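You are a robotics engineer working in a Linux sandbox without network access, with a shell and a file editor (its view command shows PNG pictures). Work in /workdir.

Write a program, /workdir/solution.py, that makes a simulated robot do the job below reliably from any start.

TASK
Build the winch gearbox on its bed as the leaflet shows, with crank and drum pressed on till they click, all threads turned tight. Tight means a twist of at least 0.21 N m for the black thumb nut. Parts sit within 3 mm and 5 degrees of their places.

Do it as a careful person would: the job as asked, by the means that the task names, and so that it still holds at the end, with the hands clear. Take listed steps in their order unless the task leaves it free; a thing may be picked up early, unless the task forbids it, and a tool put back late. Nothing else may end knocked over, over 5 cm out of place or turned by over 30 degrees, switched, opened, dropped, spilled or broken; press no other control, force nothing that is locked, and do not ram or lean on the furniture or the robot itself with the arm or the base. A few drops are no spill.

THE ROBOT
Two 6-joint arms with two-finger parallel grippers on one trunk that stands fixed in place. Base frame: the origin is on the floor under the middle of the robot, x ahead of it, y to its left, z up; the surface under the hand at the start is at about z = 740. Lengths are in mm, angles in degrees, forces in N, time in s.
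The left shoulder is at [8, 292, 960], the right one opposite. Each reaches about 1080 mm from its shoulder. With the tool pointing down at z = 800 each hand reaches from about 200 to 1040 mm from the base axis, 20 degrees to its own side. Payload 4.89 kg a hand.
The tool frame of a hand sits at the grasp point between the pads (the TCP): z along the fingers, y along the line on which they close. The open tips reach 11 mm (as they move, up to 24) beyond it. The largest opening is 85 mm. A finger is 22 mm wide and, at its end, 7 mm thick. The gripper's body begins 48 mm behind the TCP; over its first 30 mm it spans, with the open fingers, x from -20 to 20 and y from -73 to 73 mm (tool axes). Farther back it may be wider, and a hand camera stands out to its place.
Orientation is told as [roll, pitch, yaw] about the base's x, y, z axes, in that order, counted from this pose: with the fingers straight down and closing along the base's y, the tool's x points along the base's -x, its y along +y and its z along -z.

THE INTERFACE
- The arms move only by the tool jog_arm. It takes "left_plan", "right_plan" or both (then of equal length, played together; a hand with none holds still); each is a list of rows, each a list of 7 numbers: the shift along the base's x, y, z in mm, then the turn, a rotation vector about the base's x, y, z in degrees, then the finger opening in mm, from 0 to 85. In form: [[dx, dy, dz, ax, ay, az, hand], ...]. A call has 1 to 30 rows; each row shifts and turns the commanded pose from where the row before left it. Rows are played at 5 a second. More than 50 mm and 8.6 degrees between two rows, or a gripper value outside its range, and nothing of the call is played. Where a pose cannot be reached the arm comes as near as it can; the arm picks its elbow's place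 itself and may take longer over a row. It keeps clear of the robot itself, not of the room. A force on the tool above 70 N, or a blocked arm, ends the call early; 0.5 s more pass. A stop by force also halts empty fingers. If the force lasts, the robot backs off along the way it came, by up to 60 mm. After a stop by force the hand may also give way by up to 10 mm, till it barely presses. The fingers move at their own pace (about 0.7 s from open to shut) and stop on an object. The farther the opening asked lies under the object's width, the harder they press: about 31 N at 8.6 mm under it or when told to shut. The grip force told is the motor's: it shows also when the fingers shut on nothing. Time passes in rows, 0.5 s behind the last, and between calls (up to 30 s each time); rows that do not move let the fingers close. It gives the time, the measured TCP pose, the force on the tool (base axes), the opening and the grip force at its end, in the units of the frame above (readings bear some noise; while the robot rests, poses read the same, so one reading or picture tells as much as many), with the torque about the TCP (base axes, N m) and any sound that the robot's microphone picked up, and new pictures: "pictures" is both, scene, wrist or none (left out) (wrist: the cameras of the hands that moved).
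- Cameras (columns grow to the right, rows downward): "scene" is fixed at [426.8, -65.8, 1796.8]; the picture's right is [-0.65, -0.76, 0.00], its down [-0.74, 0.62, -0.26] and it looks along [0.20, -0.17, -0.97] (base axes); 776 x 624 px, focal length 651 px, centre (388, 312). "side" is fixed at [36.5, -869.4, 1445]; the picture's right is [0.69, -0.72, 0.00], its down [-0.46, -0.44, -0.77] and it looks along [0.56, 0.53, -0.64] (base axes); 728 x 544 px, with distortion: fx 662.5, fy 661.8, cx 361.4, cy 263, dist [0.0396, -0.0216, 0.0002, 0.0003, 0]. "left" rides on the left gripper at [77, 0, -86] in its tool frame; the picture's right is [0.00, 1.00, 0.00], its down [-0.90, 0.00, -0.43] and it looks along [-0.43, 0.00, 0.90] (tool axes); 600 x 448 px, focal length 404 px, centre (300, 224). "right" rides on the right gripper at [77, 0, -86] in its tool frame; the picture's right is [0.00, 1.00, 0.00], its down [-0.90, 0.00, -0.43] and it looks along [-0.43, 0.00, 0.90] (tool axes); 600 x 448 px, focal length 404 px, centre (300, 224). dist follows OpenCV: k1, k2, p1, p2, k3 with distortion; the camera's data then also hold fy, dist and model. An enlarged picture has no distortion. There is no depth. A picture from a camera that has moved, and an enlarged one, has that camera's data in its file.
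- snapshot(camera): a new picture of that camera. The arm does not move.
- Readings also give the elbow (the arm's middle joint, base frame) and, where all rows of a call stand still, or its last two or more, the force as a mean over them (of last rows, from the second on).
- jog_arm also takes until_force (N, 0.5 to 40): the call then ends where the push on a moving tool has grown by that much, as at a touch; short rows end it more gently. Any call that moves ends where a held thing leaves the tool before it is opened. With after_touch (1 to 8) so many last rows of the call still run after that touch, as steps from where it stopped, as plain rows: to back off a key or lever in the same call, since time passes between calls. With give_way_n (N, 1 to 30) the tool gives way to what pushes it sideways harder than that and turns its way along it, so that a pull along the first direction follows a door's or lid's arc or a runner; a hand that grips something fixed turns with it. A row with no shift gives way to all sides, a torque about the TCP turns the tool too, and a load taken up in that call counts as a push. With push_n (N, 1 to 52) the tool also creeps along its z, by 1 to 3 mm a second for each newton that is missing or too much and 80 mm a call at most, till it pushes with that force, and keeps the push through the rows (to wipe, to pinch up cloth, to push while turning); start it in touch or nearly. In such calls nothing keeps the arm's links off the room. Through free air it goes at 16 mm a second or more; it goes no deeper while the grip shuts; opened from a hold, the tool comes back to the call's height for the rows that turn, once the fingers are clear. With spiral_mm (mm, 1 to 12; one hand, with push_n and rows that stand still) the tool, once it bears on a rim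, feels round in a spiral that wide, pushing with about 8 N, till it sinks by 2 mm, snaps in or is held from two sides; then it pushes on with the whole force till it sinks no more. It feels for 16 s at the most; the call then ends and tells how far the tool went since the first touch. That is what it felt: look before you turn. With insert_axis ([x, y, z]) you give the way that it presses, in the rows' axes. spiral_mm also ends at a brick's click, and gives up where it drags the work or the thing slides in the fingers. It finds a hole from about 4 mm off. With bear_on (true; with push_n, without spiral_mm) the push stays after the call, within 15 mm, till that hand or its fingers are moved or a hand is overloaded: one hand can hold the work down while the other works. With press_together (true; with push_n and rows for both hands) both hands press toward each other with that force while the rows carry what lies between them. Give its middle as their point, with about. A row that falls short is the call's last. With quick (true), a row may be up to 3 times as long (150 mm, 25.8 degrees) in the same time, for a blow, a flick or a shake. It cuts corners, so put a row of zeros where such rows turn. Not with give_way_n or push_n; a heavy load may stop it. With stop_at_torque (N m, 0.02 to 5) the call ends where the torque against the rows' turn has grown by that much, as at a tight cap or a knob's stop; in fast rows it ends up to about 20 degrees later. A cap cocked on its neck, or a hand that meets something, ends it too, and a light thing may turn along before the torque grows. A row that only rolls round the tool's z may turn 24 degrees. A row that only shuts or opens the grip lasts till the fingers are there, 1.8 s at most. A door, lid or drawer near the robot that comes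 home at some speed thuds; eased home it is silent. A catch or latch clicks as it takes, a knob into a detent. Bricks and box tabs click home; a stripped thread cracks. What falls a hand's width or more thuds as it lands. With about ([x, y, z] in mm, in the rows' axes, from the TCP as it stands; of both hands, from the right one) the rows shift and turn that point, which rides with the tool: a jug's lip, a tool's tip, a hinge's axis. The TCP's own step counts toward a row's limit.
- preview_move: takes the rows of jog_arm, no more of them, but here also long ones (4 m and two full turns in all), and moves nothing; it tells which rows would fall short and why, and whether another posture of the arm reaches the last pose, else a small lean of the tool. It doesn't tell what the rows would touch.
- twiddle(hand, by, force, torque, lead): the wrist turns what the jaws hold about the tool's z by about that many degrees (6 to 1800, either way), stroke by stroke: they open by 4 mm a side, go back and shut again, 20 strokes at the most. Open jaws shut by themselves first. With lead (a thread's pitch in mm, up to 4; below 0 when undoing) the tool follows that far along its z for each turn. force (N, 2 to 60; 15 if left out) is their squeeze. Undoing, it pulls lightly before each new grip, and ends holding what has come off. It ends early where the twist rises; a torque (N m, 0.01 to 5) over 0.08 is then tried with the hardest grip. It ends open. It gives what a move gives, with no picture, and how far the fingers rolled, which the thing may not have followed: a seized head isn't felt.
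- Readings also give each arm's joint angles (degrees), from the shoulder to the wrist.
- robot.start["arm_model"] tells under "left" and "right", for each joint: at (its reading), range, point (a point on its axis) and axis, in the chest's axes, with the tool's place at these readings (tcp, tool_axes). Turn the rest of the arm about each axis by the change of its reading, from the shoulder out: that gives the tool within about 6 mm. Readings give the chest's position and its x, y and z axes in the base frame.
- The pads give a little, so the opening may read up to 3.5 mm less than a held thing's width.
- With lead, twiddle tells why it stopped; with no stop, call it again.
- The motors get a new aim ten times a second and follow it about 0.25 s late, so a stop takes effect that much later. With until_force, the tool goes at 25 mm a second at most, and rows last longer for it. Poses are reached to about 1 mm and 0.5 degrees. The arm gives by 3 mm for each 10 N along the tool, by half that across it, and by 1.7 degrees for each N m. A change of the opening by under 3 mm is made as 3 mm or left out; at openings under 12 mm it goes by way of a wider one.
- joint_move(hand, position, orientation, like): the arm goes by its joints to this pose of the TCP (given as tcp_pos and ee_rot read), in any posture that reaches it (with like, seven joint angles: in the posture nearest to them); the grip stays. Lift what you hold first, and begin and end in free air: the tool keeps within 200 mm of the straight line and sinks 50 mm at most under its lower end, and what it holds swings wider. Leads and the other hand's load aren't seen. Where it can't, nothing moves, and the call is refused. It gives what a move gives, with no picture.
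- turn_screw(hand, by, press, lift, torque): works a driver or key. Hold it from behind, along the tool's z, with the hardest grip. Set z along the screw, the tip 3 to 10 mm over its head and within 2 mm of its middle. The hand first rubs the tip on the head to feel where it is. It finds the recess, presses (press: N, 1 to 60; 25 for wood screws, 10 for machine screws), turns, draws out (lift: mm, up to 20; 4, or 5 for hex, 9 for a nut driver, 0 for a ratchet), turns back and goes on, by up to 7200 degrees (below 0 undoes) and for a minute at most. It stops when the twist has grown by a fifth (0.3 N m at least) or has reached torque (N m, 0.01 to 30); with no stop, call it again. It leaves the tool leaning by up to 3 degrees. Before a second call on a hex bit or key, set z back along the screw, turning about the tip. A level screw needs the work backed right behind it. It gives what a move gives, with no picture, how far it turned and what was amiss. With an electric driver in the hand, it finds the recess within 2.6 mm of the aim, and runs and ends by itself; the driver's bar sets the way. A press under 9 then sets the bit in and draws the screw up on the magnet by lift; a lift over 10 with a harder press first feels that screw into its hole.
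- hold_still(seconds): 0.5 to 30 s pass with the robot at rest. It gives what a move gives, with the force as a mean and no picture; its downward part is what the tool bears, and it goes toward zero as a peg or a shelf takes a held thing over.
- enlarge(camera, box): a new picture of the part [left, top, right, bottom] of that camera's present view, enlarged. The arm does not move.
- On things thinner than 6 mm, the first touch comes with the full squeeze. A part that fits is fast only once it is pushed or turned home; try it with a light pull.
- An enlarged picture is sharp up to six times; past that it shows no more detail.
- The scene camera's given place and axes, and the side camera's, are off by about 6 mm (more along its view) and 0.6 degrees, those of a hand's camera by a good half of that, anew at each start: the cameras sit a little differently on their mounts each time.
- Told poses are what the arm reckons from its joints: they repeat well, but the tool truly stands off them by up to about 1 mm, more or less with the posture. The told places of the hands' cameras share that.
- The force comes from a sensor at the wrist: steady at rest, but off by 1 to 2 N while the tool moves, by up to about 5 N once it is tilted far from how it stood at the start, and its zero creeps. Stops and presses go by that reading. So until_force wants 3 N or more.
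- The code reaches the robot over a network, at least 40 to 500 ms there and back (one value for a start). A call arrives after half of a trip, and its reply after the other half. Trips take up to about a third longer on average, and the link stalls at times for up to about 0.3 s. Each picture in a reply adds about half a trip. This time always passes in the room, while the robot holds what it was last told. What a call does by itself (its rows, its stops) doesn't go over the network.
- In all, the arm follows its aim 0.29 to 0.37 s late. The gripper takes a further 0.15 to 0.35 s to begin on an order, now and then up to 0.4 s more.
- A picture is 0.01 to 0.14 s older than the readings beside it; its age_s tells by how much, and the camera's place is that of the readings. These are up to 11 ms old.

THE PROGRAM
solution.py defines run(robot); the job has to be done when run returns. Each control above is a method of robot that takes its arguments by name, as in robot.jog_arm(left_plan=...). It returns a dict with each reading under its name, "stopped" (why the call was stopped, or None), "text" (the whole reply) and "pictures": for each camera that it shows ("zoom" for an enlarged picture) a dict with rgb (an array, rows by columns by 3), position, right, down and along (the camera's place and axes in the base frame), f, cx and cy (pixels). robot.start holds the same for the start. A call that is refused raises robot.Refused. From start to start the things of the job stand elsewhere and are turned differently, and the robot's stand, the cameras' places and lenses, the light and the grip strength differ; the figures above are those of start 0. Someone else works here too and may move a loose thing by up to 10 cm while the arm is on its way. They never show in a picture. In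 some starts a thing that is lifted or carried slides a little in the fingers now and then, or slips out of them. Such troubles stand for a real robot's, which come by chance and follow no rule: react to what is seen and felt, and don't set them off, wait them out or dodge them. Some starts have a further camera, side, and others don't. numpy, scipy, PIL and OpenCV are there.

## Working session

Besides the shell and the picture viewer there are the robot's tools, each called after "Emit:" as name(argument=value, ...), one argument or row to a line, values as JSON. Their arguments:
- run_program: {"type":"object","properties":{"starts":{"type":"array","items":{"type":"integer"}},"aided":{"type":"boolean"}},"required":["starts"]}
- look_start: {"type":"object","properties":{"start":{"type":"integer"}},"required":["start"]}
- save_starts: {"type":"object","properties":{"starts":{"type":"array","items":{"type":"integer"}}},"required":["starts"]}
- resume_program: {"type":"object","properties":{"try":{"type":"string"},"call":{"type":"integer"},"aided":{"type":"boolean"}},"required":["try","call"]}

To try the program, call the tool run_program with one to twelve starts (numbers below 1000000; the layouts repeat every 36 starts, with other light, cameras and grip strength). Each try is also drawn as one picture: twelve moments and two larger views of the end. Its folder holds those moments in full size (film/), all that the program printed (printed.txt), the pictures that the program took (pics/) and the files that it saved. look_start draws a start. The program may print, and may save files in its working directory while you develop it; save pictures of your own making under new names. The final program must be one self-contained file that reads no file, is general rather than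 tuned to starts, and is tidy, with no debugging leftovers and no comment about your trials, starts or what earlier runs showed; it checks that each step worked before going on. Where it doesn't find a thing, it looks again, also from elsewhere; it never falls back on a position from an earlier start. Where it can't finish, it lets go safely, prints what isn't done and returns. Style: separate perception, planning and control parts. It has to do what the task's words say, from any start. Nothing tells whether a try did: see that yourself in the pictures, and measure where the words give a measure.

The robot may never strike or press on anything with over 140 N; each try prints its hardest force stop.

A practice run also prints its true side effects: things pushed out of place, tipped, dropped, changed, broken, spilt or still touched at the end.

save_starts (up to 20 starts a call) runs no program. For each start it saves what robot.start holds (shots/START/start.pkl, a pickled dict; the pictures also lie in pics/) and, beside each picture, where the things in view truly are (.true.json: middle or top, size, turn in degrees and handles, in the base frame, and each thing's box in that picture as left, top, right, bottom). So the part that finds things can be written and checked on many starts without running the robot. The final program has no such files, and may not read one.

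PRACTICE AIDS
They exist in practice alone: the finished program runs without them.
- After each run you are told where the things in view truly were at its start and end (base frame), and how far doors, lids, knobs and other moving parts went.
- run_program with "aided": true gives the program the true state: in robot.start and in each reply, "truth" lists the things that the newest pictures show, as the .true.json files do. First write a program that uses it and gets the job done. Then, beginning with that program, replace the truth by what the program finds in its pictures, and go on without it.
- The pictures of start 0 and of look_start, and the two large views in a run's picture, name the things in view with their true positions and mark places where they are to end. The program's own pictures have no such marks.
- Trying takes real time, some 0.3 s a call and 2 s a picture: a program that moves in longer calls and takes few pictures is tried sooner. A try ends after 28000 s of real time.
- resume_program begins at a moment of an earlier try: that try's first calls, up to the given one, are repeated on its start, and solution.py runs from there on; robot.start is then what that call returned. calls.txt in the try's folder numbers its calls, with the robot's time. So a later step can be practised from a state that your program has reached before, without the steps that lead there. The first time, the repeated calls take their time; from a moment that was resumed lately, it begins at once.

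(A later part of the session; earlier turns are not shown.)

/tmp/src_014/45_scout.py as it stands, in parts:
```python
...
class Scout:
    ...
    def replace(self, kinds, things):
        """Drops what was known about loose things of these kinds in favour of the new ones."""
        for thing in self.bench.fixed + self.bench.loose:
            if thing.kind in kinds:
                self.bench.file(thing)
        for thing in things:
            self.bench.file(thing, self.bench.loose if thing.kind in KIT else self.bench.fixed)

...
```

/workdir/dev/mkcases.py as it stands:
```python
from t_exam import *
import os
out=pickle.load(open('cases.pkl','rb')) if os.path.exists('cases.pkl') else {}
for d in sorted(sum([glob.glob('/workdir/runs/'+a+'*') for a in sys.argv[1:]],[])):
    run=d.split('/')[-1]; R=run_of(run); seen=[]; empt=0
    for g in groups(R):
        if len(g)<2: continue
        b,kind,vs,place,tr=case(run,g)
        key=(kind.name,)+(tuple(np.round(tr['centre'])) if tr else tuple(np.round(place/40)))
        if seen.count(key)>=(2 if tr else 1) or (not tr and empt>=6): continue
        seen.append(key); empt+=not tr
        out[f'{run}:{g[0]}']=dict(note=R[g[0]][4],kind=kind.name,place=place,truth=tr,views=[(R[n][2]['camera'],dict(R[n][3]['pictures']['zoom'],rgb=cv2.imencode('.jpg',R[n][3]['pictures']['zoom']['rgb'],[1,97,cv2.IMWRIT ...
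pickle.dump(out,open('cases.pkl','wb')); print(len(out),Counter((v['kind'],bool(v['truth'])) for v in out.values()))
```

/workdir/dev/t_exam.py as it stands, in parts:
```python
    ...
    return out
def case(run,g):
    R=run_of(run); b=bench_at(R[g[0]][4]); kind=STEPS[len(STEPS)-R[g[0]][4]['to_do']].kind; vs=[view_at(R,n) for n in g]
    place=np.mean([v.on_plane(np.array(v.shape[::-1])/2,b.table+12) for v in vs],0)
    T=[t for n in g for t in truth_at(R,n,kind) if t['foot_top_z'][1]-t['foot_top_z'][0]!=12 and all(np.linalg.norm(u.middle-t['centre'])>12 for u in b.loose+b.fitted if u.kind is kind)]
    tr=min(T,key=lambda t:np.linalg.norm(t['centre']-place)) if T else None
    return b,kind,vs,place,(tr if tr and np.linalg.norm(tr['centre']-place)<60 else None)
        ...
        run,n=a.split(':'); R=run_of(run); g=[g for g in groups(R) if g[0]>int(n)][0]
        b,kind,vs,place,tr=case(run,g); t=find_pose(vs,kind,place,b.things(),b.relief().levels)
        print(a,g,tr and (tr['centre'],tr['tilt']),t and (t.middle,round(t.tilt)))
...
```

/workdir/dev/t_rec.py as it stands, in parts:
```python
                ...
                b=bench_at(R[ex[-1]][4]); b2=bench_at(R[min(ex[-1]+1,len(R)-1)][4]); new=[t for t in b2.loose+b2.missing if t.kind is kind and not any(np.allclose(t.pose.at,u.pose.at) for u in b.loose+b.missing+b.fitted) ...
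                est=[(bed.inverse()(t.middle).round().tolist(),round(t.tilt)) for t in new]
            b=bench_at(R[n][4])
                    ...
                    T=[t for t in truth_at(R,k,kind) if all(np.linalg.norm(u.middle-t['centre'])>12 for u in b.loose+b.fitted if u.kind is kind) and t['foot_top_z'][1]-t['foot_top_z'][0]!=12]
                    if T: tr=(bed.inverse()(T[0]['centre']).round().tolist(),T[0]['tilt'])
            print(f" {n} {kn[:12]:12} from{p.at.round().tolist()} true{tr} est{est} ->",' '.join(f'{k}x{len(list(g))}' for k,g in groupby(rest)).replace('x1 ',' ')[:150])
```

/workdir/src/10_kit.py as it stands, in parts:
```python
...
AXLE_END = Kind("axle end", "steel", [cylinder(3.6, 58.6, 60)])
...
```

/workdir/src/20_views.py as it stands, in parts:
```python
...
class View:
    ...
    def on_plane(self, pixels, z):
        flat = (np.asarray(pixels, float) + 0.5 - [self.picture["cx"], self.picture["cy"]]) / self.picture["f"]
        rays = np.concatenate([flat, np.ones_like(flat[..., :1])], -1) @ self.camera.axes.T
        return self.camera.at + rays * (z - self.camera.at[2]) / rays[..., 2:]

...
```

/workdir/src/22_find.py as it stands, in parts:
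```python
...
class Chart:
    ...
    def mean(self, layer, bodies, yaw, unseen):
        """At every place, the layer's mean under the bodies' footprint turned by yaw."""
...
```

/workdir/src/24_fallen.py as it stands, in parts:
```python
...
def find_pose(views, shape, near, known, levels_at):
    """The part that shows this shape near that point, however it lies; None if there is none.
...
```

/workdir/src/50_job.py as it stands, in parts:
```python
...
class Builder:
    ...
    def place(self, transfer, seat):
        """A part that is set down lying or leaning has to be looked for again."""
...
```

Emit:
run_program(
  starts=[26,7,9,21,22,23,24,27,28,29,30,31],
  aided=true,
)

```text
start 26: the program ran to its end; ended at 832 s after 364 calls; force stops 0; side effects: none; picture: runs/017_start26/film.png
truly, at the start (base frame, mm): steel axle middle [722.0, 72.0, 775.0], turned -58.0 degrees; steel axle middle [738.0, 47.0, 775.0], turned -58.0 degrees; steel axle middle [754.0, 21.0, 775.0], turned -58.0 degrees; steel axle middle [770.0, -4.0, 775.0], turned -58.0 degrees; short spacer middle [759.0, -462.0, 745.0], turned 13.0 degrees; long spacer middle [637.0, -161.0, 750.0], turned 70.0 degrees; crank pinion middle [636.0, 78.0, 767.0], turned -116.0 degrees; double gear middle [533.0, -114.0, 749.0], turned 127.0 degrees; double gear middle [890.0, -39.0, 749.0], turned -2.0 degrees; drum gear middle [922.0, 117.0, 757.0], turned 21.0 degrees; bearing bridge middle [827.0, -282.0, 756.0], turned -89.0 degrees; black thumb nut middle [842.0, -464.0, 747.0], turned 104.0 degrees; black thumb nut middle [699.0, -448.0, 747.0], turned 5.0 degrees; hand crank middle [1025.0, -444.0, 760.0], turned 87.0 degrees; string drum middle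 [553.0, -326.0, 754.0], turned 74.0 degrees; axle block middle [746.0, 34.0, 751.0], turned -58.0 degrees
truly, at the end (base frame, mm): steel axle middle [732.0, -307.0, 782.0], turned -51.0 degrees; steel axle middle [732.0, -269.0, 782.0], turned -65.0 degrees; steel axle middle [732.0, -193.0, 782.0], turned -56.0 degrees; steel axle middle [732.0, -231.0, 782.0], turned -56.0 degrees; short spacer middle [732.0, -269.0, 775.0], turned 25.0 degrees; long spacer middle [732.0, -307.0, 780.0], turned 76.0 degrees; crank pinion middle [733.0, -193.0, 797.0], turned -112.0 degrees; double gear middle [731.0, -231.0, 779.0], turned 132.0 degrees; double gear middle [732.0, -269.0, 789.0], turned 0.0 degrees; drum gear middle [732.0, -307.0, 807.0], turned 30.0 degrees; bearing bridge middle [802.0, -264.0, 750.0], turned -94.0 degrees; black thumb nut middle [842.0, -464.0, 747.0], turned 104.0 degrees; black thumb nut middle [699.0, -448.0, 747.0], turned 5.0 degrees; hand crank middle [1025.0, -444.0, 760.0], turned 87.0 degrees; string drum middle [553.0, -326.0, 754.0], turned 74.0 degrees
[364] end, 5 to do, cpu 75, t 832

start 7: the program ran to its end; ended at 1091 s after 468 calls; force stops 0; side effects: none; picture: runs/017_start7/film.png
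truly, at the start (base frame, mm): steel axle middle [865.0, 22.0, 775.0], turned -123.0 degrees; steel axle middle [848.0, -3.0, 775.0], turned -123.0 degrees; steel axle middle [832.0, -29.0, 775.0], turned -123.0 degrees; steel axle middle [816.0, -54.0, 775.0], turned -123.0 degrees; short spacer middle [920.0, -551.0, 745.0], turned -113.0 degrees; long spacer middle [745.0, -371.0, 750.0], turned 6.0 degrees; crank pinion middle [733.0, -143.0, 767.0], turned 159.0 degrees; double gear middle [645.0, -4.0, 749.0], turned 1.0 degrees; double gear middle [738.0, -211.0, 749.0], turned 2.0 degrees; drum gear middle [964.0, 38.0, 757.0], turned 65.0 degrees; bearing bridge middle [963.0, -192.0, 756.0], turned -102.0 degrees; black thumb nut middle [729.0, -461.0, 747.0], turned 107.0 degrees; black thumb nut middle [874.0, -445.0, 747.0], turned -70.0 degrees; hand crank middle [1046.0, -507.0, 760.0], turned -154.0 degrees; string drum middle [856.0, -514.0, 754.0], turned -123.0 degrees; axle block middle [840.0, -16.0, 751.0], turned -123.0 degrees
truly, at the end (base frame, mm): steel axle middle [832.0, -307.0, 782.0], turned -124.0 degrees; steel axle middle [833.0, -269.0, 782.0], turned -123.0 degrees; steel axle middle [832.0, -231.0, 782.0], turned -122.0 degrees; steel axle middle [832.0, -192.0, 782.0], turned -122.0 degrees; short spacer middle [832.0, -269.0, 775.0], turned -131.0 degrees; long spacer middle [832.0, -307.0, 780.0], turned 24.0 degrees; crank pinion middle [832.0, -192.0, 797.0], turned 104.0 degrees; double gear middle [832.0, -230.0, 779.0], turned 26.0 degrees; double gear middle [833.0, -269.0, 789.0], turned -52.0 degrees; drum gear middle [832.0, -307.0, 807.0], turned 108.0 degrees; bearing bridge middle [890.0, -234.0, 750.0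], turned -90.0 degrees; black thumb nut middle [729.0, -461.0, 747.0], turned 107.0 degrees; black thumb nut middle [874.0, -445.0, 747.0], turned -70.0 degrees; hand crank middle [1046.0, -507.0, 760.0], turned -154.0 degrees; string drum middle [856.0, -514.0, 754.0], turned -123.0 degrees
[468] end, 5 to do, cpu 84, t 1090

start 9: the program ran to its end; ended at 980 s after 399 calls; force stops 0; side effects: none; picture: runs/017_start9/film.png
truly, at the start (base frame, mm): steel axle middle [863.0, 16.0, 775.0], turned -104.0 degrees; steel axle middle [856.0, -13.0, 775.0], turned -104.0 degrees; steel axle middle [849.0, -42.0, 775.0], turned -104.0 degrees; steel axle middle [842.0, -71.0, 775.0], turned -104.0 degrees; short spacer middle [722.0, -313.0, 745.0], turned -74.0 degrees; long spacer middle [1005.0, -458.0, 750.0], turned -105.0 degrees; crank pinion middle [746.0, 32.0, 767.0], turned 100.0 degrees; double gear middle [729.0, 127.0, 749.0], turned 40.0 degrees; double gear middle [946.0, -127.0, 749.0], turned -156.0 degrees; drum gear middle [681.0, -98.0, 757.0], turned -107.0 degrees; bearing bridge middle [934.0, -311.0, 756.0], turned -99.0 degrees; black thumb nut middle [742.0, -365.0, 747.0], turned 60.0 degrees; black thumb nut middle [797.0, -513.0, 747.0], turned -13.0 degrees; hand crank middle [889.0, -560.0, 760.0], turned -35.0 degrees; string drum middle [731.0, -175.0, 754.0], turned -12.0 degrees; red thumb nut middle [917.0, 310.0, 855.0], turned -90.0 degrees
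truly, at the end (base frame, mm): steel axle middle [832.0, -307.0, 782.0], turned -102.0 degrees; steel axle middle [832.0, -269.0, 782.0], turned -105.0 degrees; steel axle middle [832.0, -231.0, 782.0], turned -54.0 degrees; steel axle middle [832.0, -192.0, 782.0], turned -150.0 degrees; short spacer middle [832.0, -269.0, 775.0], turned -79.0 degrees; long spacer middle [895.0, -373.0, 747.0], turned 89.0 degrees; crank pinion middle [746.0, 32.0, 767.0], turned 100.0 degrees; double gear middle [729.0, 127.0, 749.0], turned 40.0 degrees; double gear middle [946.0, -127.0, 749.0], turned -156.0 degrees; drum gear middle [681.0, -98.0, 757.0], turned -107.0 degrees; bearing bridge middle [935.0, -311.0, 756.0], turned -99.0 degrees; black thumb nut middle [742.0, -365.0, 747.0], turned 60.0 degrees; black thumb nut middle [797.0, -513.0, 747.0], turned -13.0 degrees; hand crank middle [889.0, -560.0, 760.0], turned -35.0 degrees; string drum middle [731.0, -175.0, 754.0], turned -12.0 degrees
[399] end, 10 to do, cpu 159, t 980

start 21: the program ran to its end; ended at 2138 s after 766 calls; force stops 0; side effects: none; picture: runs/017_start21/film.png
truly, at the start (base frame, mm): steel axle middle [857.0, 57.0, 775.0], turned -82.0 degrees; steel axle middle [861.0, 28.0, 775.0], turned -82.0 degrees; steel axle middle [866.0, -2.0, 775.0], turned -82.0 degrees; steel axle middle [870.0, -32.0, 775.0], turned -82.0 degrees; short spacer middle [972.0, -503.0, 745.0], turned 17.0 degrees; long spacer middle [907.0, -325.0, 750.0], turned 166.0 degrees; crank pinion middle [650.0, 77.0, 767.0], turned -151.0 degrees; double gear middle [661.0, -59.0, 749.0], turned 68.0 degrees; double gear middle [749.0, -227.0, 749.0], turned 103.0 degrees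; drum gear middle [989.0, 67.0, 757.0], turned -2.0 degrees; bearing bridge middle [970.0, -328.0, 756.0], turned -99.0 degrees; black thumb nut middle [723.0, -413.0, 747.0], turned -49.0 degrees; black thumb nut middle [704.0, -296.0, 747.0], turned 105.0 degrees; hand crank middle [834.0, -437.0, 760.0], turned -91.0 degrees; string drum middle [917.0, -542.0, 754.0], turned 179.0 degrees
truly, at the end (base frame, mm): steel axle middle [832.0, -307.0, 782.0], turned -76.0 degrees; steel axle middle [832.0, -269.0, 782.0], turned -80.0 degrees; steel axle middle [832.0, -231.0, 782.0], turned 148.0 degrees; steel axle middle [832.0, -193.0, 782.0], turned -76.0 degrees; short spacer middle [832.0, -269.0, 775.0], turned -45.0 degrees; long spacer middle [832.0, -307.0, 780.0], turned 137.0 degrees; crank pinion middle [832.0, -193.0, 798.0], turned -129.0 degrees; double gear middle [831.0, -269.0, 789.0], turned -175.0 degrees; double gear middle [832.0, -231.0, 779.0], turned 109.0 degrees; drum gear middle [831.0, -307.0, 807.0], turned 8.0 degrees; bearing bridge middle [832.0, -251.0, 805.0], turned -90.0 degrees; black thumb nut middle [832.0, -358.0, 816.0], turned -74.0 degrees; black thumb nut middle [832.0, -142.0, 816.0], turned 89.0 degrees; hand crank middle [834.0, -437.0, 760.0], turned -91.0 degrees; string drum middle [831.0, -307.0, 826.0], turned 171.0 degrees
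[766] end, 2 to do, cpu 159, t 2138

start 22: the program ran to its end; ended at 1672 s after 598 calls; force stops 0; side effects: none; picture: runs/017_start22/film.png
truly, at the start (base frame, mm): steel axle middle [675.0, 56.0, 775.0], turned -65.0 degrees; steel axle middle [688.0, 29.0, 775.0], turned -65.0 degrees; steel axle middle [701.0, 1.0, 775.0], turned -65.0 degrees; steel axle middle [713.0, -26.0, 775.0], turned -65.0 degrees; short spacer middle [698.0, -545.0, 745.0], turned 93.0 degrees; long spacer middle [805.0, -344.0, 750.0], turned 79.0 degrees; crank pinion middle [869.0, 143.0, 767.0], turned -10.0 degrees; double gear middle [571.0, -48.0, 749.0], turned -178.0 degrees; double gear middle [890.0, 25.0, 749.0], turned -133.0 degrees; drum gear middle [521.0, -238.0, 757.0], turned -16.0 degrees; bearing bridge middle [745.0, -223.0, 756.0], turned -81.0 degrees; black thumb nut middle [582.0, -443.0, 747.0], turned -171.0 degrees; black thumb nut middle [439.0, -387.0, 747.0], turned 167.0 degrees; hand crank middle [696.0, -624.0, 760.0], turned 82.0 degrees; string drum middle [541.0, -374.0, 754.0], turned -50.0 degrees; red thumb nut middle [717.0, 310.0, 855.0], turned -90.0 degrees
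truly, at the end (base frame, mm): steel axle middle [632.0, -307.0, 782.0], turned -56.0 degrees; steel axle middle [632.0, -269.0, 782.0], turned -80.0 degrees; steel axle middle [632.0, -231.0, 782.0], turned -56.0 degrees; steel axle middle [632.0, -192.0, 782.0], turned -56.0 degrees; short spacer middle [632.0, -269.0, 775.0], turned 69.0 degrees; long spacer middle [632.0, -307.0, 780.0], turned 98.0 degrees; crank pinion middle [632.0, -192.0, 797.0], turned 36.0 degrees; double gear middle [632.0, -230.0, 779.0], turned 151.0 degrees; double gear middle [632.0, -269.0, 789.0], turned -124.0 degrees; drum gear middle [633.0, -307.0, 807.0], turned -15.0 degrees; bearing bridge middle [632.0, -249.0, 805.0], turned -90.0 degrees; black thumb nut middle [632.0, -142.0, 816.0], turned 167.0 degrees; black thumb nut middle [632.0, -358.0, 816.0], turned 107.0 degrees; hand crank middle [632.0, -202.0, 831.0], turned -88.0 degrees; string drum middle [633.0, -307.0, 825.0], turned -50.0 degrees; red thumb nut middle [717.0, 530.0, 855.0], turned -90.0 degrees
[598] end, 0 to do, cpu 94, t 1672

start 23: the program ran to its end; ended at 2353 s after 1012 calls; force stops 0; side effects: none; picture: runs/017_start23/film.png
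truly, at the start (base frame, mm): steel axle middle [609.0, -83.0, 775.0], turned -74.0 degrees; steel axle middle [617.0, -112.0, 775.0], turned -74.0 degrees; steel axle middle [625.0, -141.0, 775.0], turned -74.0 degrees; steel axle middle [633.0, -170.0, 775.0], turned -74.0 degrees; short spacer middle [700.0, -428.0, 745.0], turned 73.0 degrees; long spacer middle [905.0, -443.0, 750.0], turned 81.0 degrees; crank pinion middle [872.0, 41.0, 767.0], turned 3.0 degrees; double gear middle [507.0, -97.0, 749.0], turned 69.0 degrees; double gear middle [865.0, -38.0, 749.0], turned 146.0 degrees; drum gear middle [719.0, 93.0, 757.0], turned 67.0 degrees; bearing bridge middle [820.0, -364.0, 756.0], turned -93.0 degrees; black thumb nut middle [890.0, -588.0, 747.0], turned 144.0 degrees; black thumb nut middle [566.0, -236.0, 747.0], turned -2.0 degrees; hand crank middle [580.0, -436.0, 760.0], turned 132.0 degrees; string drum middle [604.0, -310.0, 754.0], turned -131.0 degrees; axle block middle [621.0, -126.0, 751.0], turned -74.0 degrees
truly, at the end (base frame, mm): 
[1012] end, 12 to do, cpu 98, t 2353

start 24: the program ran to its end; ended at 1594 s after 555 calls; force stops 0; side effects: none; picture: runs/017_start24/film.png
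truly, at the start (base frame, mm): steel axle middle [484.0, 39.0, 775.0], turned -68.0 degrees; steel axle middle [495.0, 11.0, 775.0], turned -68.0 degrees; steel axle middle [506.0, -17.0, 775.0], turned -68.0 degrees; steel axle middle [518.0, -44.0, 775.0], turned -68.0 degrees; short spacer middle [607.0, -190.0, 745.0], turned -177.0 degrees; long spacer middle [375.0, -543.0, 750.0], turned 160.0 degrees; crank pinion middle [414.0, -27.0, 767.0], turned 96.0 degrees; double gear middle [280.0, -94.0, 749.0], turned -114.0 degrees; double gear middle [404.0, -134.0, 749.0], turned 38.0 degrees; drum gear middle [759.0, 77.0, 757.0], turned -111.0 degrees; bearing bridge middle [657.0, -211.0, 756.0], turned -90.0 degrees; black thumb nut middle [432.0, -347.0, 747.0], turned -27.0 degrees; black thumb nut middle [421.0, -263.0, 747.0], turned -37.0 degrees; hand crank middle [445.0, -495.0, 760.0], turned -80.0 degrees; string drum middle [595.0, -491.0, 754.0], turned 77.0 degrees; red thumb nut middle [617.0, 310.0, 855.0], turned -90.0 degrees
truly, at the end (base frame, mm): steel axle middle [532.0, -307.0, 782.0], turned -55.0 degrees; steel axle middle [532.0, -269.0, 782.0], turned -65.0 degrees; steel axle middle [532.0, -231.0, 782.0], turned -56.0 degrees; steel axle middle [532.0, -193.0, 782.0], turned -56.0 degrees; short spacer middle [532.0, -269.0, 775.0], turned 144.0 degrees; long spacer middle [532.0, -307.0, 780.0], turned -46.0 degrees; crank pinion middle [532.0, -193.0, 797.0], turned 89.0 degrees; double gear middle [532.0, -231.0, 779.0], turned -127.0 degrees; double gear middle [532.0, -269.0, 789.0], turned 53.0 degrees; drum gear middle [532.0, -307.0, 807.0], turned -106.0 degrees; bearing bridge middle [531.0, -250.0, 805.0],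 turned -90.0 degrees; black thumb nut middle [532.0, -142.0, 816.0], turned -43.0 degrees; black thumb nut middle [532.0, -358.0, 816.0], turned -59.0 degrees; hand crank middle [532.0, -203.0, 831.0], turned -90.0 degrees; string drum middle [532.0, -307.0, 825.0], turned -56.0 degrees; wheel guard middle [617.0, 420.0, 844.0], turned -90.0 degrees
[555] end, 0 to do, cpu 116, t 1594

start 27: the program ran to its end; ended at 677 s after 305 calls; force stops 0; side effects: none; picture: runs/017_start27/film.png
truly, at the start (base frame, mm): steel axle middle [646.0, 35.0, 775.0], turned -123.0 degrees; steel axle middle [629.0, 10.0, 775.0], turned -123.0 degrees; steel axle middle [613.0, -15.0, 775.0], turned -123.0 degrees; steel axle middle [596.0, -40.0, 775.0], turned -123.0 degrees; short spacer middle [627.0, -283.0, 745.0], turned 52.0 degrees; long spacer middle [680.0, -573.0, 750.0], turned -19.0 degrees; crank pinion middle [631.0, -224.0, 767.0], turned 86.0 degrees; double gear middle [844.0, 102.0, 749.0], turned 23.0 degrees; double gear middle [761.0, -6.0, 749.0], turned -157.0 degrees; drum gear middle [883.0, 1.0, 757.0], turned 0.0 degrees; bearing bridge middle [839.0, -237.0, 756.0], turned -91.0 degrees; black thumb nut middle [896.0, -381.0, 747.0], turned 71.0 degrees; black thumb nut middle [893.0, -517.0, 747.0], turned -97.0 degrees; hand crank middle [564.0, -276.0, 760.0], turned 166.0 degrees; string drum middle [776.0, -476.0, 754.0], turned 23.0 degrees; axle block middle [621.0, -3.0, 751.0], turned -123.0 degrees
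truly, at the end (base frame, mm): steel axle middle [646.0, 35.0, 775.0], turned -123.0 degrees; steel axle middle [645.0, -289.0, 744.0], turned 58.0 degrees; steel axle middle [732.0, -231.0, 782.0], turned 14.0 degrees; steel axle middle [732.0, -193.0, 782.0], turned -123.0 degrees; short spacer middle [623.0, -290.0, 745.0], turned 50.0 degrees; long spacer middle [680.0, -573.0, 750.0], turned -19.0 degrees; crank pinion middle [631.0, -224.0, 767.0], turned 86.0 degrees; double gear middle [844.0, 102.0, 749.0], turned 23.0 degrees; double gear middle [761.0, -6.0, 749.0], turned -157.0 degrees; drum gear middle [883.0, 1.0, 757.0], turned 0.0 degrees; bearing bridge middle [839.0, -237.0, 756.0], turned -91.0 degrees; black thumb nut middle [896.0, -381.0, 747.0], turned 71.0 degrees; black thumb nut middle [893.0, -517.0, 747.0], turned -97.0 degrees; hand crank middle [564.0, -276.0, 760.0], turned 166.0 degrees; string drum middle [776.0, -476.0, 754.0], turned 23.0 degrees
[305] end, 13 to do, cpu 58, t 677

start 28: the program ran to its end; ended at 1988 s after 614 calls; force stops 0; side effects: none; picture: runs/017_start28/film.png
truly, at the start (base frame, mm): steel axle middle [591.0, 10.0, 775.0], turned -94.0 degrees; steel axle middle [589.0, -20.0, 775.0], turned -94.0 degrees; steel axle middle [586.0, -50.0, 775.0], turned -94.0 degrees; steel axle middle [584.0, -80.0, 775.0], turned -94.0 degrees; short spacer middle [651.0, -437.0, 745.0], turned 96.0 degrees; long spacer middle [780.0, -521.0, 750.0], turned 79.0 degrees; crank pinion middle [761.0, -91.0, 767.0], turned -118.0 degrees; double gear middle [688.0, 20.0, 749.0], turned -55.0 degrees; double gear middle [517.0, -192.0, 749.0], turned 33.0 degrees; drum gear middle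 [878.0, -24.0, 757.0], turned 71.0 degrees; bearing bridge middle [760.0, -255.0, 756.0], turned -91.0 degrees; black thumb nut middle [723.0, -579.0, 747.0], turned -174.0 degrees; black thumb nut middle [702.0, -461.0, 747.0], turned -167.0 degrees; hand crank middle [487.0, -444.0, 760.0], turned 108.0 degrees; string drum middle [562.0, -470.0, 754.0], turned 102.0 degrees; axle block middle [588.0, -35.0, 751.0], turned -94.0 degrees
truly, at the end (base frame, mm): steel axle middle [632.0, -307.0, 782.0], turned -87.0 degrees; steel axle middle [632.0, -269.0, 782.0], turned 56.0 degrees; steel axle middle [632.0, -231.0, 782.0], turned -117.0 degrees; steel axle middle [632.0, -193.0, 782.0], turned 154.0 degrees; short spacer middle [632.0, -269.0, 775.0], turned 96.0 degrees; long spacer middle [633.0, -307.0, 780.0], turned 74.0 degrees; crank pinion middle [633.0, -193.0, 797.0], turned -125.0 degrees; double gear middle [632.0, -269.0, 789.0], turned -37.0 degrees; double gear middle [632.0, -231.0, 779.0], turned 91.0 degrees; drum gear middle [633.0, -307.0, 807.0], turned 64.0 degrees; bearing bridge middle [632.0, -250.0, 805.0], turned -90.0 degrees; black thumb nut middle [632.0, -358.0, 816.0], turned 169.0 degrees; black thumb nut middle [632.0, -142.0, 816.0], turned 149.0 degrees; hand crank middle [632.0, -203.0, 831.0], turned -91.0 degrees; string drum middle [633.0, -307.0, 825.0], turned 102.0 degrees; wheel guard middle [717.0, 420.0, 844.0], turned -90.0 degrees
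[614] end, 0 to do, cpu 107, t 1988

start 29: the program ran to its end; ended at 1309 s after 563 calls; force stops 0; side effects: none; picture: runs/017_start29/film.png
truly, at the start (base frame, mm): steel axle middle [710.0, 12.0, 775.0], turned -78.0 degrees; steel axle middle [717.0, -17.0, 775.0], turned -78.0 degrees; steel axle middle [723.0, -47.0, 775.0], turned -78.0 degrees; steel axle middle [729.0, -76.0, 775.0], turned -78.0 degrees; short spacer middle [647.0, -222.0, 745.0], turned 18.0 degrees; long spacer middle [607.0, -484.0, 750.0], turned 139.0 degrees; crank pinion middle [577.0, -107.0, 767.0], turned 126.0 degrees; double gear middle [495.0, -108.0, 749.0], turned 122.0 degrees; double gear middle [835.0, -34.0, 749.0], turned -130.0 degrees; drum gear middle [695.0, 96.0, 757.0], turned -127.0 degrees; bearing bridge middle [864.0, -279.0, 756.0], turned -110.0 degrees; black thumb nut middle [584.0, -392.0, 747.0], turned 167.0 degrees; black thumb nut middle [693.0, -421.0, 747.0], turned 82.0 degrees; hand crank middle [891.0, -594.0, 760.0], turned 91.0 degrees; string drum middle [831.0, -482.0, 754.0], turned -95.0 degrees; red thumb nut middle [817.0, 310.0, 855.0], turned -90.0 degrees
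truly, at the end (base frame, mm): steel axle middle [732.0, -307.0, 782.0], turned -12.0 degrees; steel axle middle [732.0, -269.0, 782.0], turned 10.0 degrees; steel axle middle [732.0, -231.0, 782.0], turned -78.0 degrees; steel axle middle [732.0, -193.0, 782.0], turned -76.0 degrees; short spacer middle [732.0, -269.0, 775.0], turned 24.0 degrees; long spacer middle [733.0, -307.0, 780.0], turned 157.0 degrees; crank pinion middle [732.0, -192.0, 797.0], turned 138.0 degrees; double gear middle [732.0, -231.0, 779.0], turned 118.0 degrees; double gear middle [731.0, -269.0, 789.0], turned -125.0 degrees; drum gear middle [733.0, -306.0, 807.0], turned 39.0 degrees; bearing bridge middle [815.0, -253.0, 750.0], turned -101.0 degrees; black thumb nut middle [584.0, -392.0, 747.0], turned 167.0 degrees; black thumb nut middle [693.0, -421.0, 747.0], turned 82.0 degrees; hand crank middle [891.0, -594.0, 760.0], turned 91.0 degrees; string drum middle [831.0, -482.0, 754.0], turned -95.0 degrees
[563] end, 5 to do, cpu 102, t 1308

start 30: the program ran to its end; ended at 4952 s after 2131 calls; force stops 0; side effects: none; picture: runs/017_start30/film.png
truly, at the start (base frame, mm): steel axle middle [808.0, 21.0, 775.0], turned -92.0 degrees; steel axle middle [807.0, -9.0, 775.0], turned -92.0 degrees; steel axle middle [806.0, -39.0, 775.0], turned -92.0 degrees; steel axle middle [805.0, -69.0, 775.0], turned -92.0 degrees; short spacer middle [818.0, -435.0, 745.0], turned 103.0 degrees; long spacer middle [941.0, -402.0, 750.0], turned 89.0 degrees; crank pinion middle [727.0, -3.0, 767.0], turned -165.0 degrees; double gear middle [722.0, 88.0, 749.0], turned 174.0 degrees; double gear middle [917.0, 26.0, 749.0], turned -170.0 degrees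; drum gear middle [826.0, 100.0, 757.0], turned 134.0 degrees; bearing bridge middle [946.0, -214.0, 756.0], turned -83.0 degrees; black thumb nut middle [710.0, -240.0, 747.0], turned 175.0 degrees; black thumb nut middle [717.0, -424.0, 747.0], turned -148.0 degrees; hand crank middle [767.0, -182.0, 760.0], turned 92.0 degrees; string drum middle [839.0, -529.0, 754.0], turned -65.0 degrees
truly, at the end (base frame, mm): steel axle middle [832.0, -269.0, 782.0], turned 99.0 degrees; steel axle middle [832.0, -231.0, 782.0], turned 34.0 degrees; steel axle middle [832.0, -193.0, 782.0], turned 89.0 degrees; steel axle middle [781.0, -199.0, 754.0], turned -55.0 degrees; short spacer middle [818.0, -435.0, 745.0], turned 103.0 degrees; long spacer middle [941.0, -402.0, 750.0], turned 89.0 degrees; crank pinion middle [727.0, -3.0, 767.0], turned -165.0 degrees; double gear middle [722.0, 88.0, 749.0], turned 174.0 degrees; double gear middle [917.0, 26.0, 749.0], turned -170.0 degrees; drum gear middle [826.0, 100.0, 757.0], turned 134.0 degrees; bearing bridge middle [946.0, -214.0, 756.0], turned -83.0 degrees; black thumb nut middle [710.0, -240.0, 747.0], turned 175.0 degrees; black thumb nut middle [717.0, -424.0, 747.0], turned -148.0 degrees; hand crank middle [766.0, -179.0, 760.0], turned 89.0 degrees; string drum middle [839.0, -529.0, 754.0], turned -65.0 degrees
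[2131] end, 12 to do, cpu 207, t 4952

start 31: the program ran to its end; ended at 1422 s after 591 calls; force stops 0; side effects: none; picture: runs/017_start31/film.png
truly, at the start (base frame, mm): steel axle middle [743.0, 15.0, 775.0], turned -89.0 degrees; steel axle middle [743.0, -15.0, 775.0], turned -89.0 degrees; steel axle middle [744.0, -45.0, 775.0], turned -89.0 degrees; steel axle middle [745.0, -75.0, 775.0], turned -89.0 degrees; short spacer middle [593.0, -504.0, 745.0], turned -126.0 degrees; long spacer middle [755.0, -450.0, 750.0], turned -116.0 degrees; crank pinion middle [635.0, 19.0, 767.0], turned 168.0 degrees; double gear middle [837.0, -82.0, 749.0], turned 134.0 degrees; double gear middle [593.0, -182.0, 749.0], turned 94.0 degrees; drum gear middle [978.0, -24.0, 757.0], turned -176.0 degrees; bearing bridge middle [891.0, -299.0, 756.0], turned -89.0 degrees; black thumb nut middle [971.0, -123.0, 747.0], turned -160.0 degrees; black thumb nut middle [654.0, -261.0, 747.0], turned -160.0 degrees; hand crank middle [655.0, -324.0, 760.0], turned 96.0 degrees; string drum middle [810.0, -508.0, 754.0], turned -147.0 degrees; axle block middle [744.0, -30.0, 751.0], turned -89.0 degrees
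truly, at the end (base frame, mm): steel axle middle [659.0, -331.0, 744.0], turned 36.0 degrees; steel axle middle [782.0, -269.0, 782.0], turned 103.0 degrees; steel axle middle [782.0, -231.0, 782.0], turned -2.0 degrees; steel axle middle [782.0, -193.0, 782.0], turned -90.0 degrees; short spacer middle [593.0, -504.0, 745.0], turned -126.0 degrees; long spacer middle [755.0, -450.0, 750.0], turned -116.0 degrees; crank pinion middle [635.0, 19.0, 767.0], turned 168.0 degrees; double gear middle [837.0, -82.0, 749.0], turned 134.0 degrees; double gear middle [593.0, -182.0, 749.0], turned 94.0 degrees; drum gear middle [978.0, -24.0, 757.0], turned -176.0 degrees; bearing bridge middle [891.0, -299.0, 756.0], turned -89.0 degrees; black thumb nut middle [971.0, -123.0, 747.0], turned -160.0 degrees; black thumb nut middle [654.0, -261.0, 747.0], turned -160.0 degrees; hand crank middle [625.0, -311.0, 750.0], turned 75.0 degrees; string drum middle [810.0, -508.0, 754.0], turned -147.0 degrees
[591] end, 12 to do, cpu 124, t 1422
```

```bash
cd /workdir/dev && sed -i "s/est=\[(bed.inverse()(t.middle).round().tolist(),round(t.tilt)) for t in new\]/est=[(bed.inverse()(t.middle).round().astype(int).tolist(),round(t.tilt)) for t in new]/; s/tr=(bed.inverse()(T\[0\]\['centre'\]).round().tolist()/tr=(bed.inverse()(T[0]['centre']).round().astype(int).tolist()/; s/from{p.at.round().tolist()}/from{p.at.round().astype(int).tolist()}/" t_rec.py && python3 t_rec.py 017 2>&1 | sed 's/DONEx1/OK/; s/, /,/g' | cut -c1-190
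```

```text
== 017_start21
 75 axle         from[-19,0,40] true([-19,1,43],180) est[([-47,-33,40],0)] -> notseat gonex5 OK
 324 double gear  from[-84,-85,57] true([-116,-125,15],11) est[([-112,-123,10],0)] -> gone met empty gone empty gone OK
 531 double gear  from[-210,-95,18] true([-250,-96,10],0) est[([-250,-97,9],0)] -> OK
 563 drum gear    from[-216,-51,16] true([-222,-49,18],0) est[([-221,-50,17],0)] -> OK
 609 thumb nut    from[-1,-113,18] true([43,-125,8],0) est[([42,-126,7],0)] -> OK
 674 drum         from[54,-10,102] true([57,0,87],0) est[] -> drum,crank end,2 to do,cpu 159,t 2138x1
== 017_start22
 136 short spacer from[165,109,17] true([192,86,5],0) est[([192,87,5],0)] -> OK
 168 long spacer  from[126,92,20] true([148,121,10],0) est[([148,122,10],0)] -> OK
 200 crank pinion from[-57,0,82] true([-77,17,39],0) est[([-78,18,38],0)] -> notseat OK
 241 double gear  from[-19,-1,92] true([-20,-25,38],49) est[([-20,-25,37],52)] -> notseat OK
 306 double gear  from[19,1,86] true([22,6,76],37) est[([21,6,74],41)] -> notseat OK
 368 drum gear    from[49,-23,82] true([39,-82,17],0) est[([39,-82,18],0)] -> OK
 402 bridge       from[0,6,95] true([-7,78,4],180) est[([-8,78,4],0)] -> notseat OK
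 442 thumb nut    from[-91,-62,71] true([-81,-100,7],0) est[([-81,-100,7],0)] -> OK
 485 thumb nut    from[60,-99,42] true([26,-89,7],0) est[([26,-89,7],0)] -> OK
 544 crank        from[129,-100,19] true([116,-86,17],37) est[([129,-88,16],34)] -> OK
== 017_start23
 63 axle         from[-58,0,44] true([-54,-84,18],59) est[([-54,-83,18],56)] -> gonex3 OK
 140 axle         from[-19,0,50] true([-47,-28,42],0) est[] -> notseat OK
 330 axle         from[20,-7,40] true([18,-50,30],0) est[] -> notseat gonex5 OK
== 017_start24
 113 short spacer from[-15,74,30] true([-45,75,5],0) est[([-45,75,5],0)] -> OK
 146 long spacer  from[88,-31,94] true([133,-61,7],90) est[([135,-61,8],90)] -> stopped in row 4 (right hand): t OK
 166 long spacer  from[125,-63,26] true([128,-63,7],90) est[([129,-63,8],90)] -> OK
 221 crank pinion from[-57,-1,85] true([-57,0,57],0) est -> OK
 244 double gear  from[-39,-82,36] true([-71,-101,9],0) est[([-71,-100,9],0)] -> OK
 280 drum gear    from[-6,64,63] true([-32,79,17],0) est[([-32,80,17],0)] -> OK
 314 bridge       from[-1,8,94] true([-5,84,4],180) est[([-3,84,4],0)] -> notseat OK
 399 drum         from[57,0,95] true([78,72,14],180) est[([78,73,14],180)] -> notseat gone OK
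 502 crank        from[42,-96,25] true([122,-92,17],39) est[([109,-94,16],35)] -> no free way for the right hand OK
== 017_start26
 164 double gear  from[-185,-92,18] true([-188,-90,9],0) est[([-188,-91,10],0)] -> OK
 196 drum gear    from[-176,191,18] true([-226,186,17],0) est[([-226,184,18],0)] -> OK
 235 bridge       from[0,0,95] true([15,71,10],156) est[([14,69,14],41)] -> notseat nowayx10 bridge,thumb nut 1,thumb nut 2 end,5 to do,cpu 75,t 832x1
== 017_start27
 77 axle         from[-131,-90,18] true([-150,-96,4],90) est[([-150,-95,4],90)] -> OK
 110 axle         from[4,-15,50] trueNone est[([38,-122,30],0)] -> gone metx10 axle 3,axle 4,short spacer,lo end,13 to do,cpu 58,t 677x1
== 017_start28
 71 axle         from[-108,-22,95] true([57,-1,42],0) est[([-125,-26,18],84)] -> OK
 106 axle         from[-63,-44,37] true([57,-1,42],0) est[([-66,-85,4],90)] -> OK
 139 axle         from[-86,-233,19] true([57,-1,42],0) est[([-81,-225,4],90)] -> OK
 186 short spacer from[164,-102,20] true([19,-1,35],0) est[([175,-72,5],0)] -> OK
 218 long spacer  from[227,131,18] true([57,-1,40],0) est[([256,141,10],0)] -> OK
 262 double gear  from[-19,0,95] true([7,-162,9],180) est[([8,-162,9],180)] -> notseat OK
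 323 double gear  from[19,0,84] true([15,2,76],29) est[([16,3,75],34)] -> notseat OK
 385 drum gear    from[-167,123,18] true([-187,164,17],0) est[([-186,165,17],0)] -> OK
 417 bridge       from[4,77,70] true([6,120,16],0) est[([6,121,16],0)] -> OK
 450 thumb nut    from[83,-125,17] true([99,-130,7],0) est[([100,-129,7],0)] -> OK
 492 thumb nut    from[132,2,94] true([158,0,7],0) est[([157,2,7],0)] -> OK
 555 crank        from[-50,-65,22] true([-61,-96,17],39) est[([-54,-83,16],35)] -> OK
== 017_start29
 89 axle         from[-43,-63,20] true([-49,-65,4],90) est[([-51,-65,4],90)] -> stopped in row 5 (right hand): t OK
 110 axle         from[21,-109,20] true([-48,-139,4],90) est[([-49,-138,4],90)] -> OK
 144 axle         from[59,-100,18] true([75,-102,4],90) est[([74,-101,4],90)] -> OK
 178 short spacer from[20,-1,86] true([18,-1,72],23) est[([18,0,72],26)] -> notseat OK
 241 long spacer  from[177,-98,18] true([226,-101,7],90) est[([225,-101,8],90)] -> OK
 295 crank pinion from[-70,-60,61] true([-57,-1,57],0) est[([-81,-97,27],0)] -> OK
 327 double gear  from[-35,-62,81] true([-18,0,39],0) est[([-39,-95,9],0)] -> OK
 360 double gear  from[-104,97,18] true([20,-2,49],0) est[([-142,100,9],0)] -> OK
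 393 drum gear    from[57,0,82] true([58,-1,67],0) est[([71,-131,17],0)] -> notseat OK
 434 bridge       from[0,0,95] true([4,82,10],156) est[([7,80,13],41)] -> notseat nowayx10 bridge,thumb nut 1,thumb nut 2 end,5 to do,cpu 102,t 1308x1
== 017_start30
 63 axle         from[-58,-1,61] true([-51,-50,14],110) est[] -> notseat gonex6 OK
 686 axle         from[-178,-98,19] true([-51,-50,14],110) est[([-199,-81,4],90)] -> OK
 1728 axle         from[-123,-134,17] true([-145,-116,4],90) est[([-145,-117,4],90)] -> OK
== 017_start31
 77 axle         from[-57,-93,18] true([-60,-89,4],90) est[([-59,-89,4],90)] -> gone OK
 126 axle         from[12,-20,40] true([79,-104,4],90) est[] -> OK
 171 axle         from[-159,-100,18] true([-180,-157,4],90) est[([-178,-156,4],90)] -> injected drop gonex10 axle 4,short spacer,long space end,12 to do,cpu 124,t 1422x1
 193 axle         from[42,-16,40] true([80,-123,4],90) est[] -> gonex10 axle 4,short spacer,long space end,12 to do,cpu 124,t 1422x1
== 017_start7
 115 short spacer from[19,0,86] true([21,0,72],29) est[([21,0,73],33)] -> notseat OK
 177 long spacer  from[93,-87,39] true([102,-92,10],0) est[([102,-91,10],0)] -> OK
 221 double gear  from[-21,-7,95] true([-28,-45,21],0) est[([-27,-43,19],0)] -> notseat OK
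 275 drum gear    from[58,-1,83] true([98,151,16],128) est[([99,151,16],126)] -> notseat OK
 339 bridge       from[-3,7,95] true([-16,57,10],26) est[([-17,59,15],43)] -> notseat nowayx10 bridge,thumb nut 1,thumb nut 2 end,5 to do,cpu 84,t 1090x1
== 017_start9
 63 axle         from[-98,3,95] true([-154,24,4],90) est[([-154,23,4],90)] -> OK
 120 axle         from[-19,0,73] true([-29,40,16],90) est[([-29,40,17],93)] -> notseat OK
 162 axle         from[-51,71,18] true([-278,12,35],0) est -> OK
 232 short spacer from[20,-24,82] true([23,-80,5],0) est[([24,-81,5],0)] -> OK
 265 long spacer  from[77,6,92] true([123,63,7],90) est[([124,62,8],90)] -> nowayx11 long spacer,crank pinion,first end,10 to do,cpu 159,t 980x1
```

```bash
cd /workdir/dev && python3 - <<'EOF'
s=open('t_exam.py').read()
s=s.replace("""place=np.mean([v.on_plane(np.array(v.shape[::-1])/2,b.table+12) for v in vs],0)""","""place=aimed(vs)""")
s=s.replace("def case(run,g):","""def aimed(vs):
    A=0;B=0
    for v in vs:
        r=v.on_plane(np.array(v.shape[::-1])/2,740)-v.camera.at; P=np.eye(3)-np.outer(r,r)/(r@r); A=A+P; B=B+P@v.camera.at
    p=np.linalg.solve(A+1e-6*np.eye(3),B); z=800 if p[2]>778 else 752
    return np.mean([v.on_plane(np.array(v.shape[::-1])/2,z) for v in vs],0)
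def case(run,g):""")
s=s.replace("all(np.linalg.norm(u.middle-t['centre'])>12 for u in b.loose+b.fitted if u.kind is kind)]","all(np.linalg.norm(u.middle-t['centre'])>12 for u in b.loose+b.fitted if u.kind is kind)]")
open('t_exam.py','w').write(s)
s=open('t_cases.py').read()
s=s.replace("t=find_pose(vs,kind,place,","t=find_pose(vs,AXLE_END if place[2]>778 else kind,place,")
open('t_cases.py','w').write(s)
EOF
python3 mkcases.py 017 && OMP_NUM_THREADS=1 python3 t_cases.py 017_ | cut -c1-150
```

```text
210 Counter({('axle', False): 48, ('axle', True): 38, ('double gear', True): 26, ('thumb nut', True): 13, ('thumb nut', False): 12, ('long spacer', True): 11, ('short spacer', True): 11, ('drum gear', True): 11, ('crank', True): 9, ('bridge', True): 9, ('drum', True): 6, ('double gear', False): 5, ('long spacer', False): 4, ('short spacer', False): 3, ('crank pinion', False): 2, ('crank pinion', True): 1, ('drum gear', False): 1})
017_start21:91 FALSE axle [-39. -32.  40.] 0
017_start21:123 FALSE axle [-34. -18.  14.] 90
017_start21:331 double gear [-86. -95.  10.] tilt 0 OFF [-28.  26.  -0.] 0
017_start21:346 double gear [-116. -125.   15.] tilt 11 OFF [ 21. -23.  -5.] 180
017_start21:364 double gear [-86. -95.  10.] tilt 0 OFF [-27.  26.  -6.] 171
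017_start21:384 double gear [-143.  -96.   15.] tilt 11 OFF [ 4. -8. -5.] 180
017_start21:399 double gear [-143.  -96.   15.] tilt 11 OFF [ 4. -9. -5.] 180
017_start21:419 double gear [-146.  -70.   10.] tilt 0 OFF [-27.  22.  -7.] 173
017_start21:443 double gear [-145.  -70.   10.] tilt 0 OFF [-7. 13. -0.] 180
017_start22:322 FALSE double gear [21.  6. 74.] 41
017_start22:416 bridge [-7. 78.  4.] tilt 180 MISSED
017_start23:156 axle [-47. -28.  42.] tilt 0 MISSED
017_start23:303 axle [-47. -28.  42.] tilt 0 OFF [22.  6. 18.] 0
017_start23:346 axle [-46. -19.  16.] tilt 90 MISSED
017_start23:355 axle [ 18. -50.  30.] tilt 0 MISSED
017_start23:389 axle [ 18. -50.  30.] tilt 0 MISSED
017_start24:196 FALSE long spacer [157.  91.  10.] 0
017_start24:328 bridge [-5. 84.  4.] tilt 180 OFF [-61.  -5.  38.] 0
017_start26:249 bridge [15. 71. 10.] tilt 156 MISSED
017_start26:261 bridge [15. 71. 10.] tilt 156 MISSED
017_start27:117 FALSE axle [  38. -122.   30.] 0
017_start27:131 FALSE axle [  39. -129.   30.] 0
017_start27:140 FALSE axle [ 40. -87.   4.] 90
017_start28:78 FALSE axle [-124.  -25.   19.] 87
017_start28:113 FALSE axle [-65. -84.   4.] 90
017_start28:146 FALSE axle [ -81. -225.    4.] 90
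017_start28:193 FALSE short spacer [175. -72.   5.] 0
017_start28:225 FALSE long spacer [256. 141.  10.] 0
017_start28:339 FALSE double gear [16.  3. 75.] 34
017_start28:424 bridge [  6. 120.  16.] tilt 0 MISSED
017_start29:194 FALSE short spacer [18. -0. 72.] 26
017_start29:302 FALSE crank pinion [-81. -97.  27.] 0
017_start29:334 FALSE double gear [-40. -95.   9.] 0
017_start29:367 FALSE double gear [-142.  100.    9.] 0
017_start29:409 FALSE drum gear [  71. -131.   17.] 0
017_start29:448 bridge [ 4. 82. 10.] tilt 156 MISSED
017_start29:460 bridge [ 4. 82. 10.] tilt 156 MISSED
017_start30:79 axle [-51. -50.  14.] tilt 110 MISSED
017_start30:88 FALSE axle [-25.  10.  60.] 0
017_start30:102 axle [-51. -50.  14.] tilt 110 MISSED
017_start30:143 FALSE axle [130.   1.  40.] 0
017_start31:218 FALSE axle [116. -30.  40.] 0
017_start31:241 axle [  80. -123.    4.] tilt 90 MISSED
017_start7:131 FALSE short spacer [21.  0. 73.] 34
017_start7:353 bridge [-16.  57.  10.] tilt 26 MISSED
017_start7:365 bridge [-16.  57.  10.] tilt 26 MISSED
017_start9:206 axle [-278.   12.   35.] tilt 0 OFF [-0. -1. -5.] 0
132 cases, 91 with truth, 47 bad; cpu [0.8 2.4]
```

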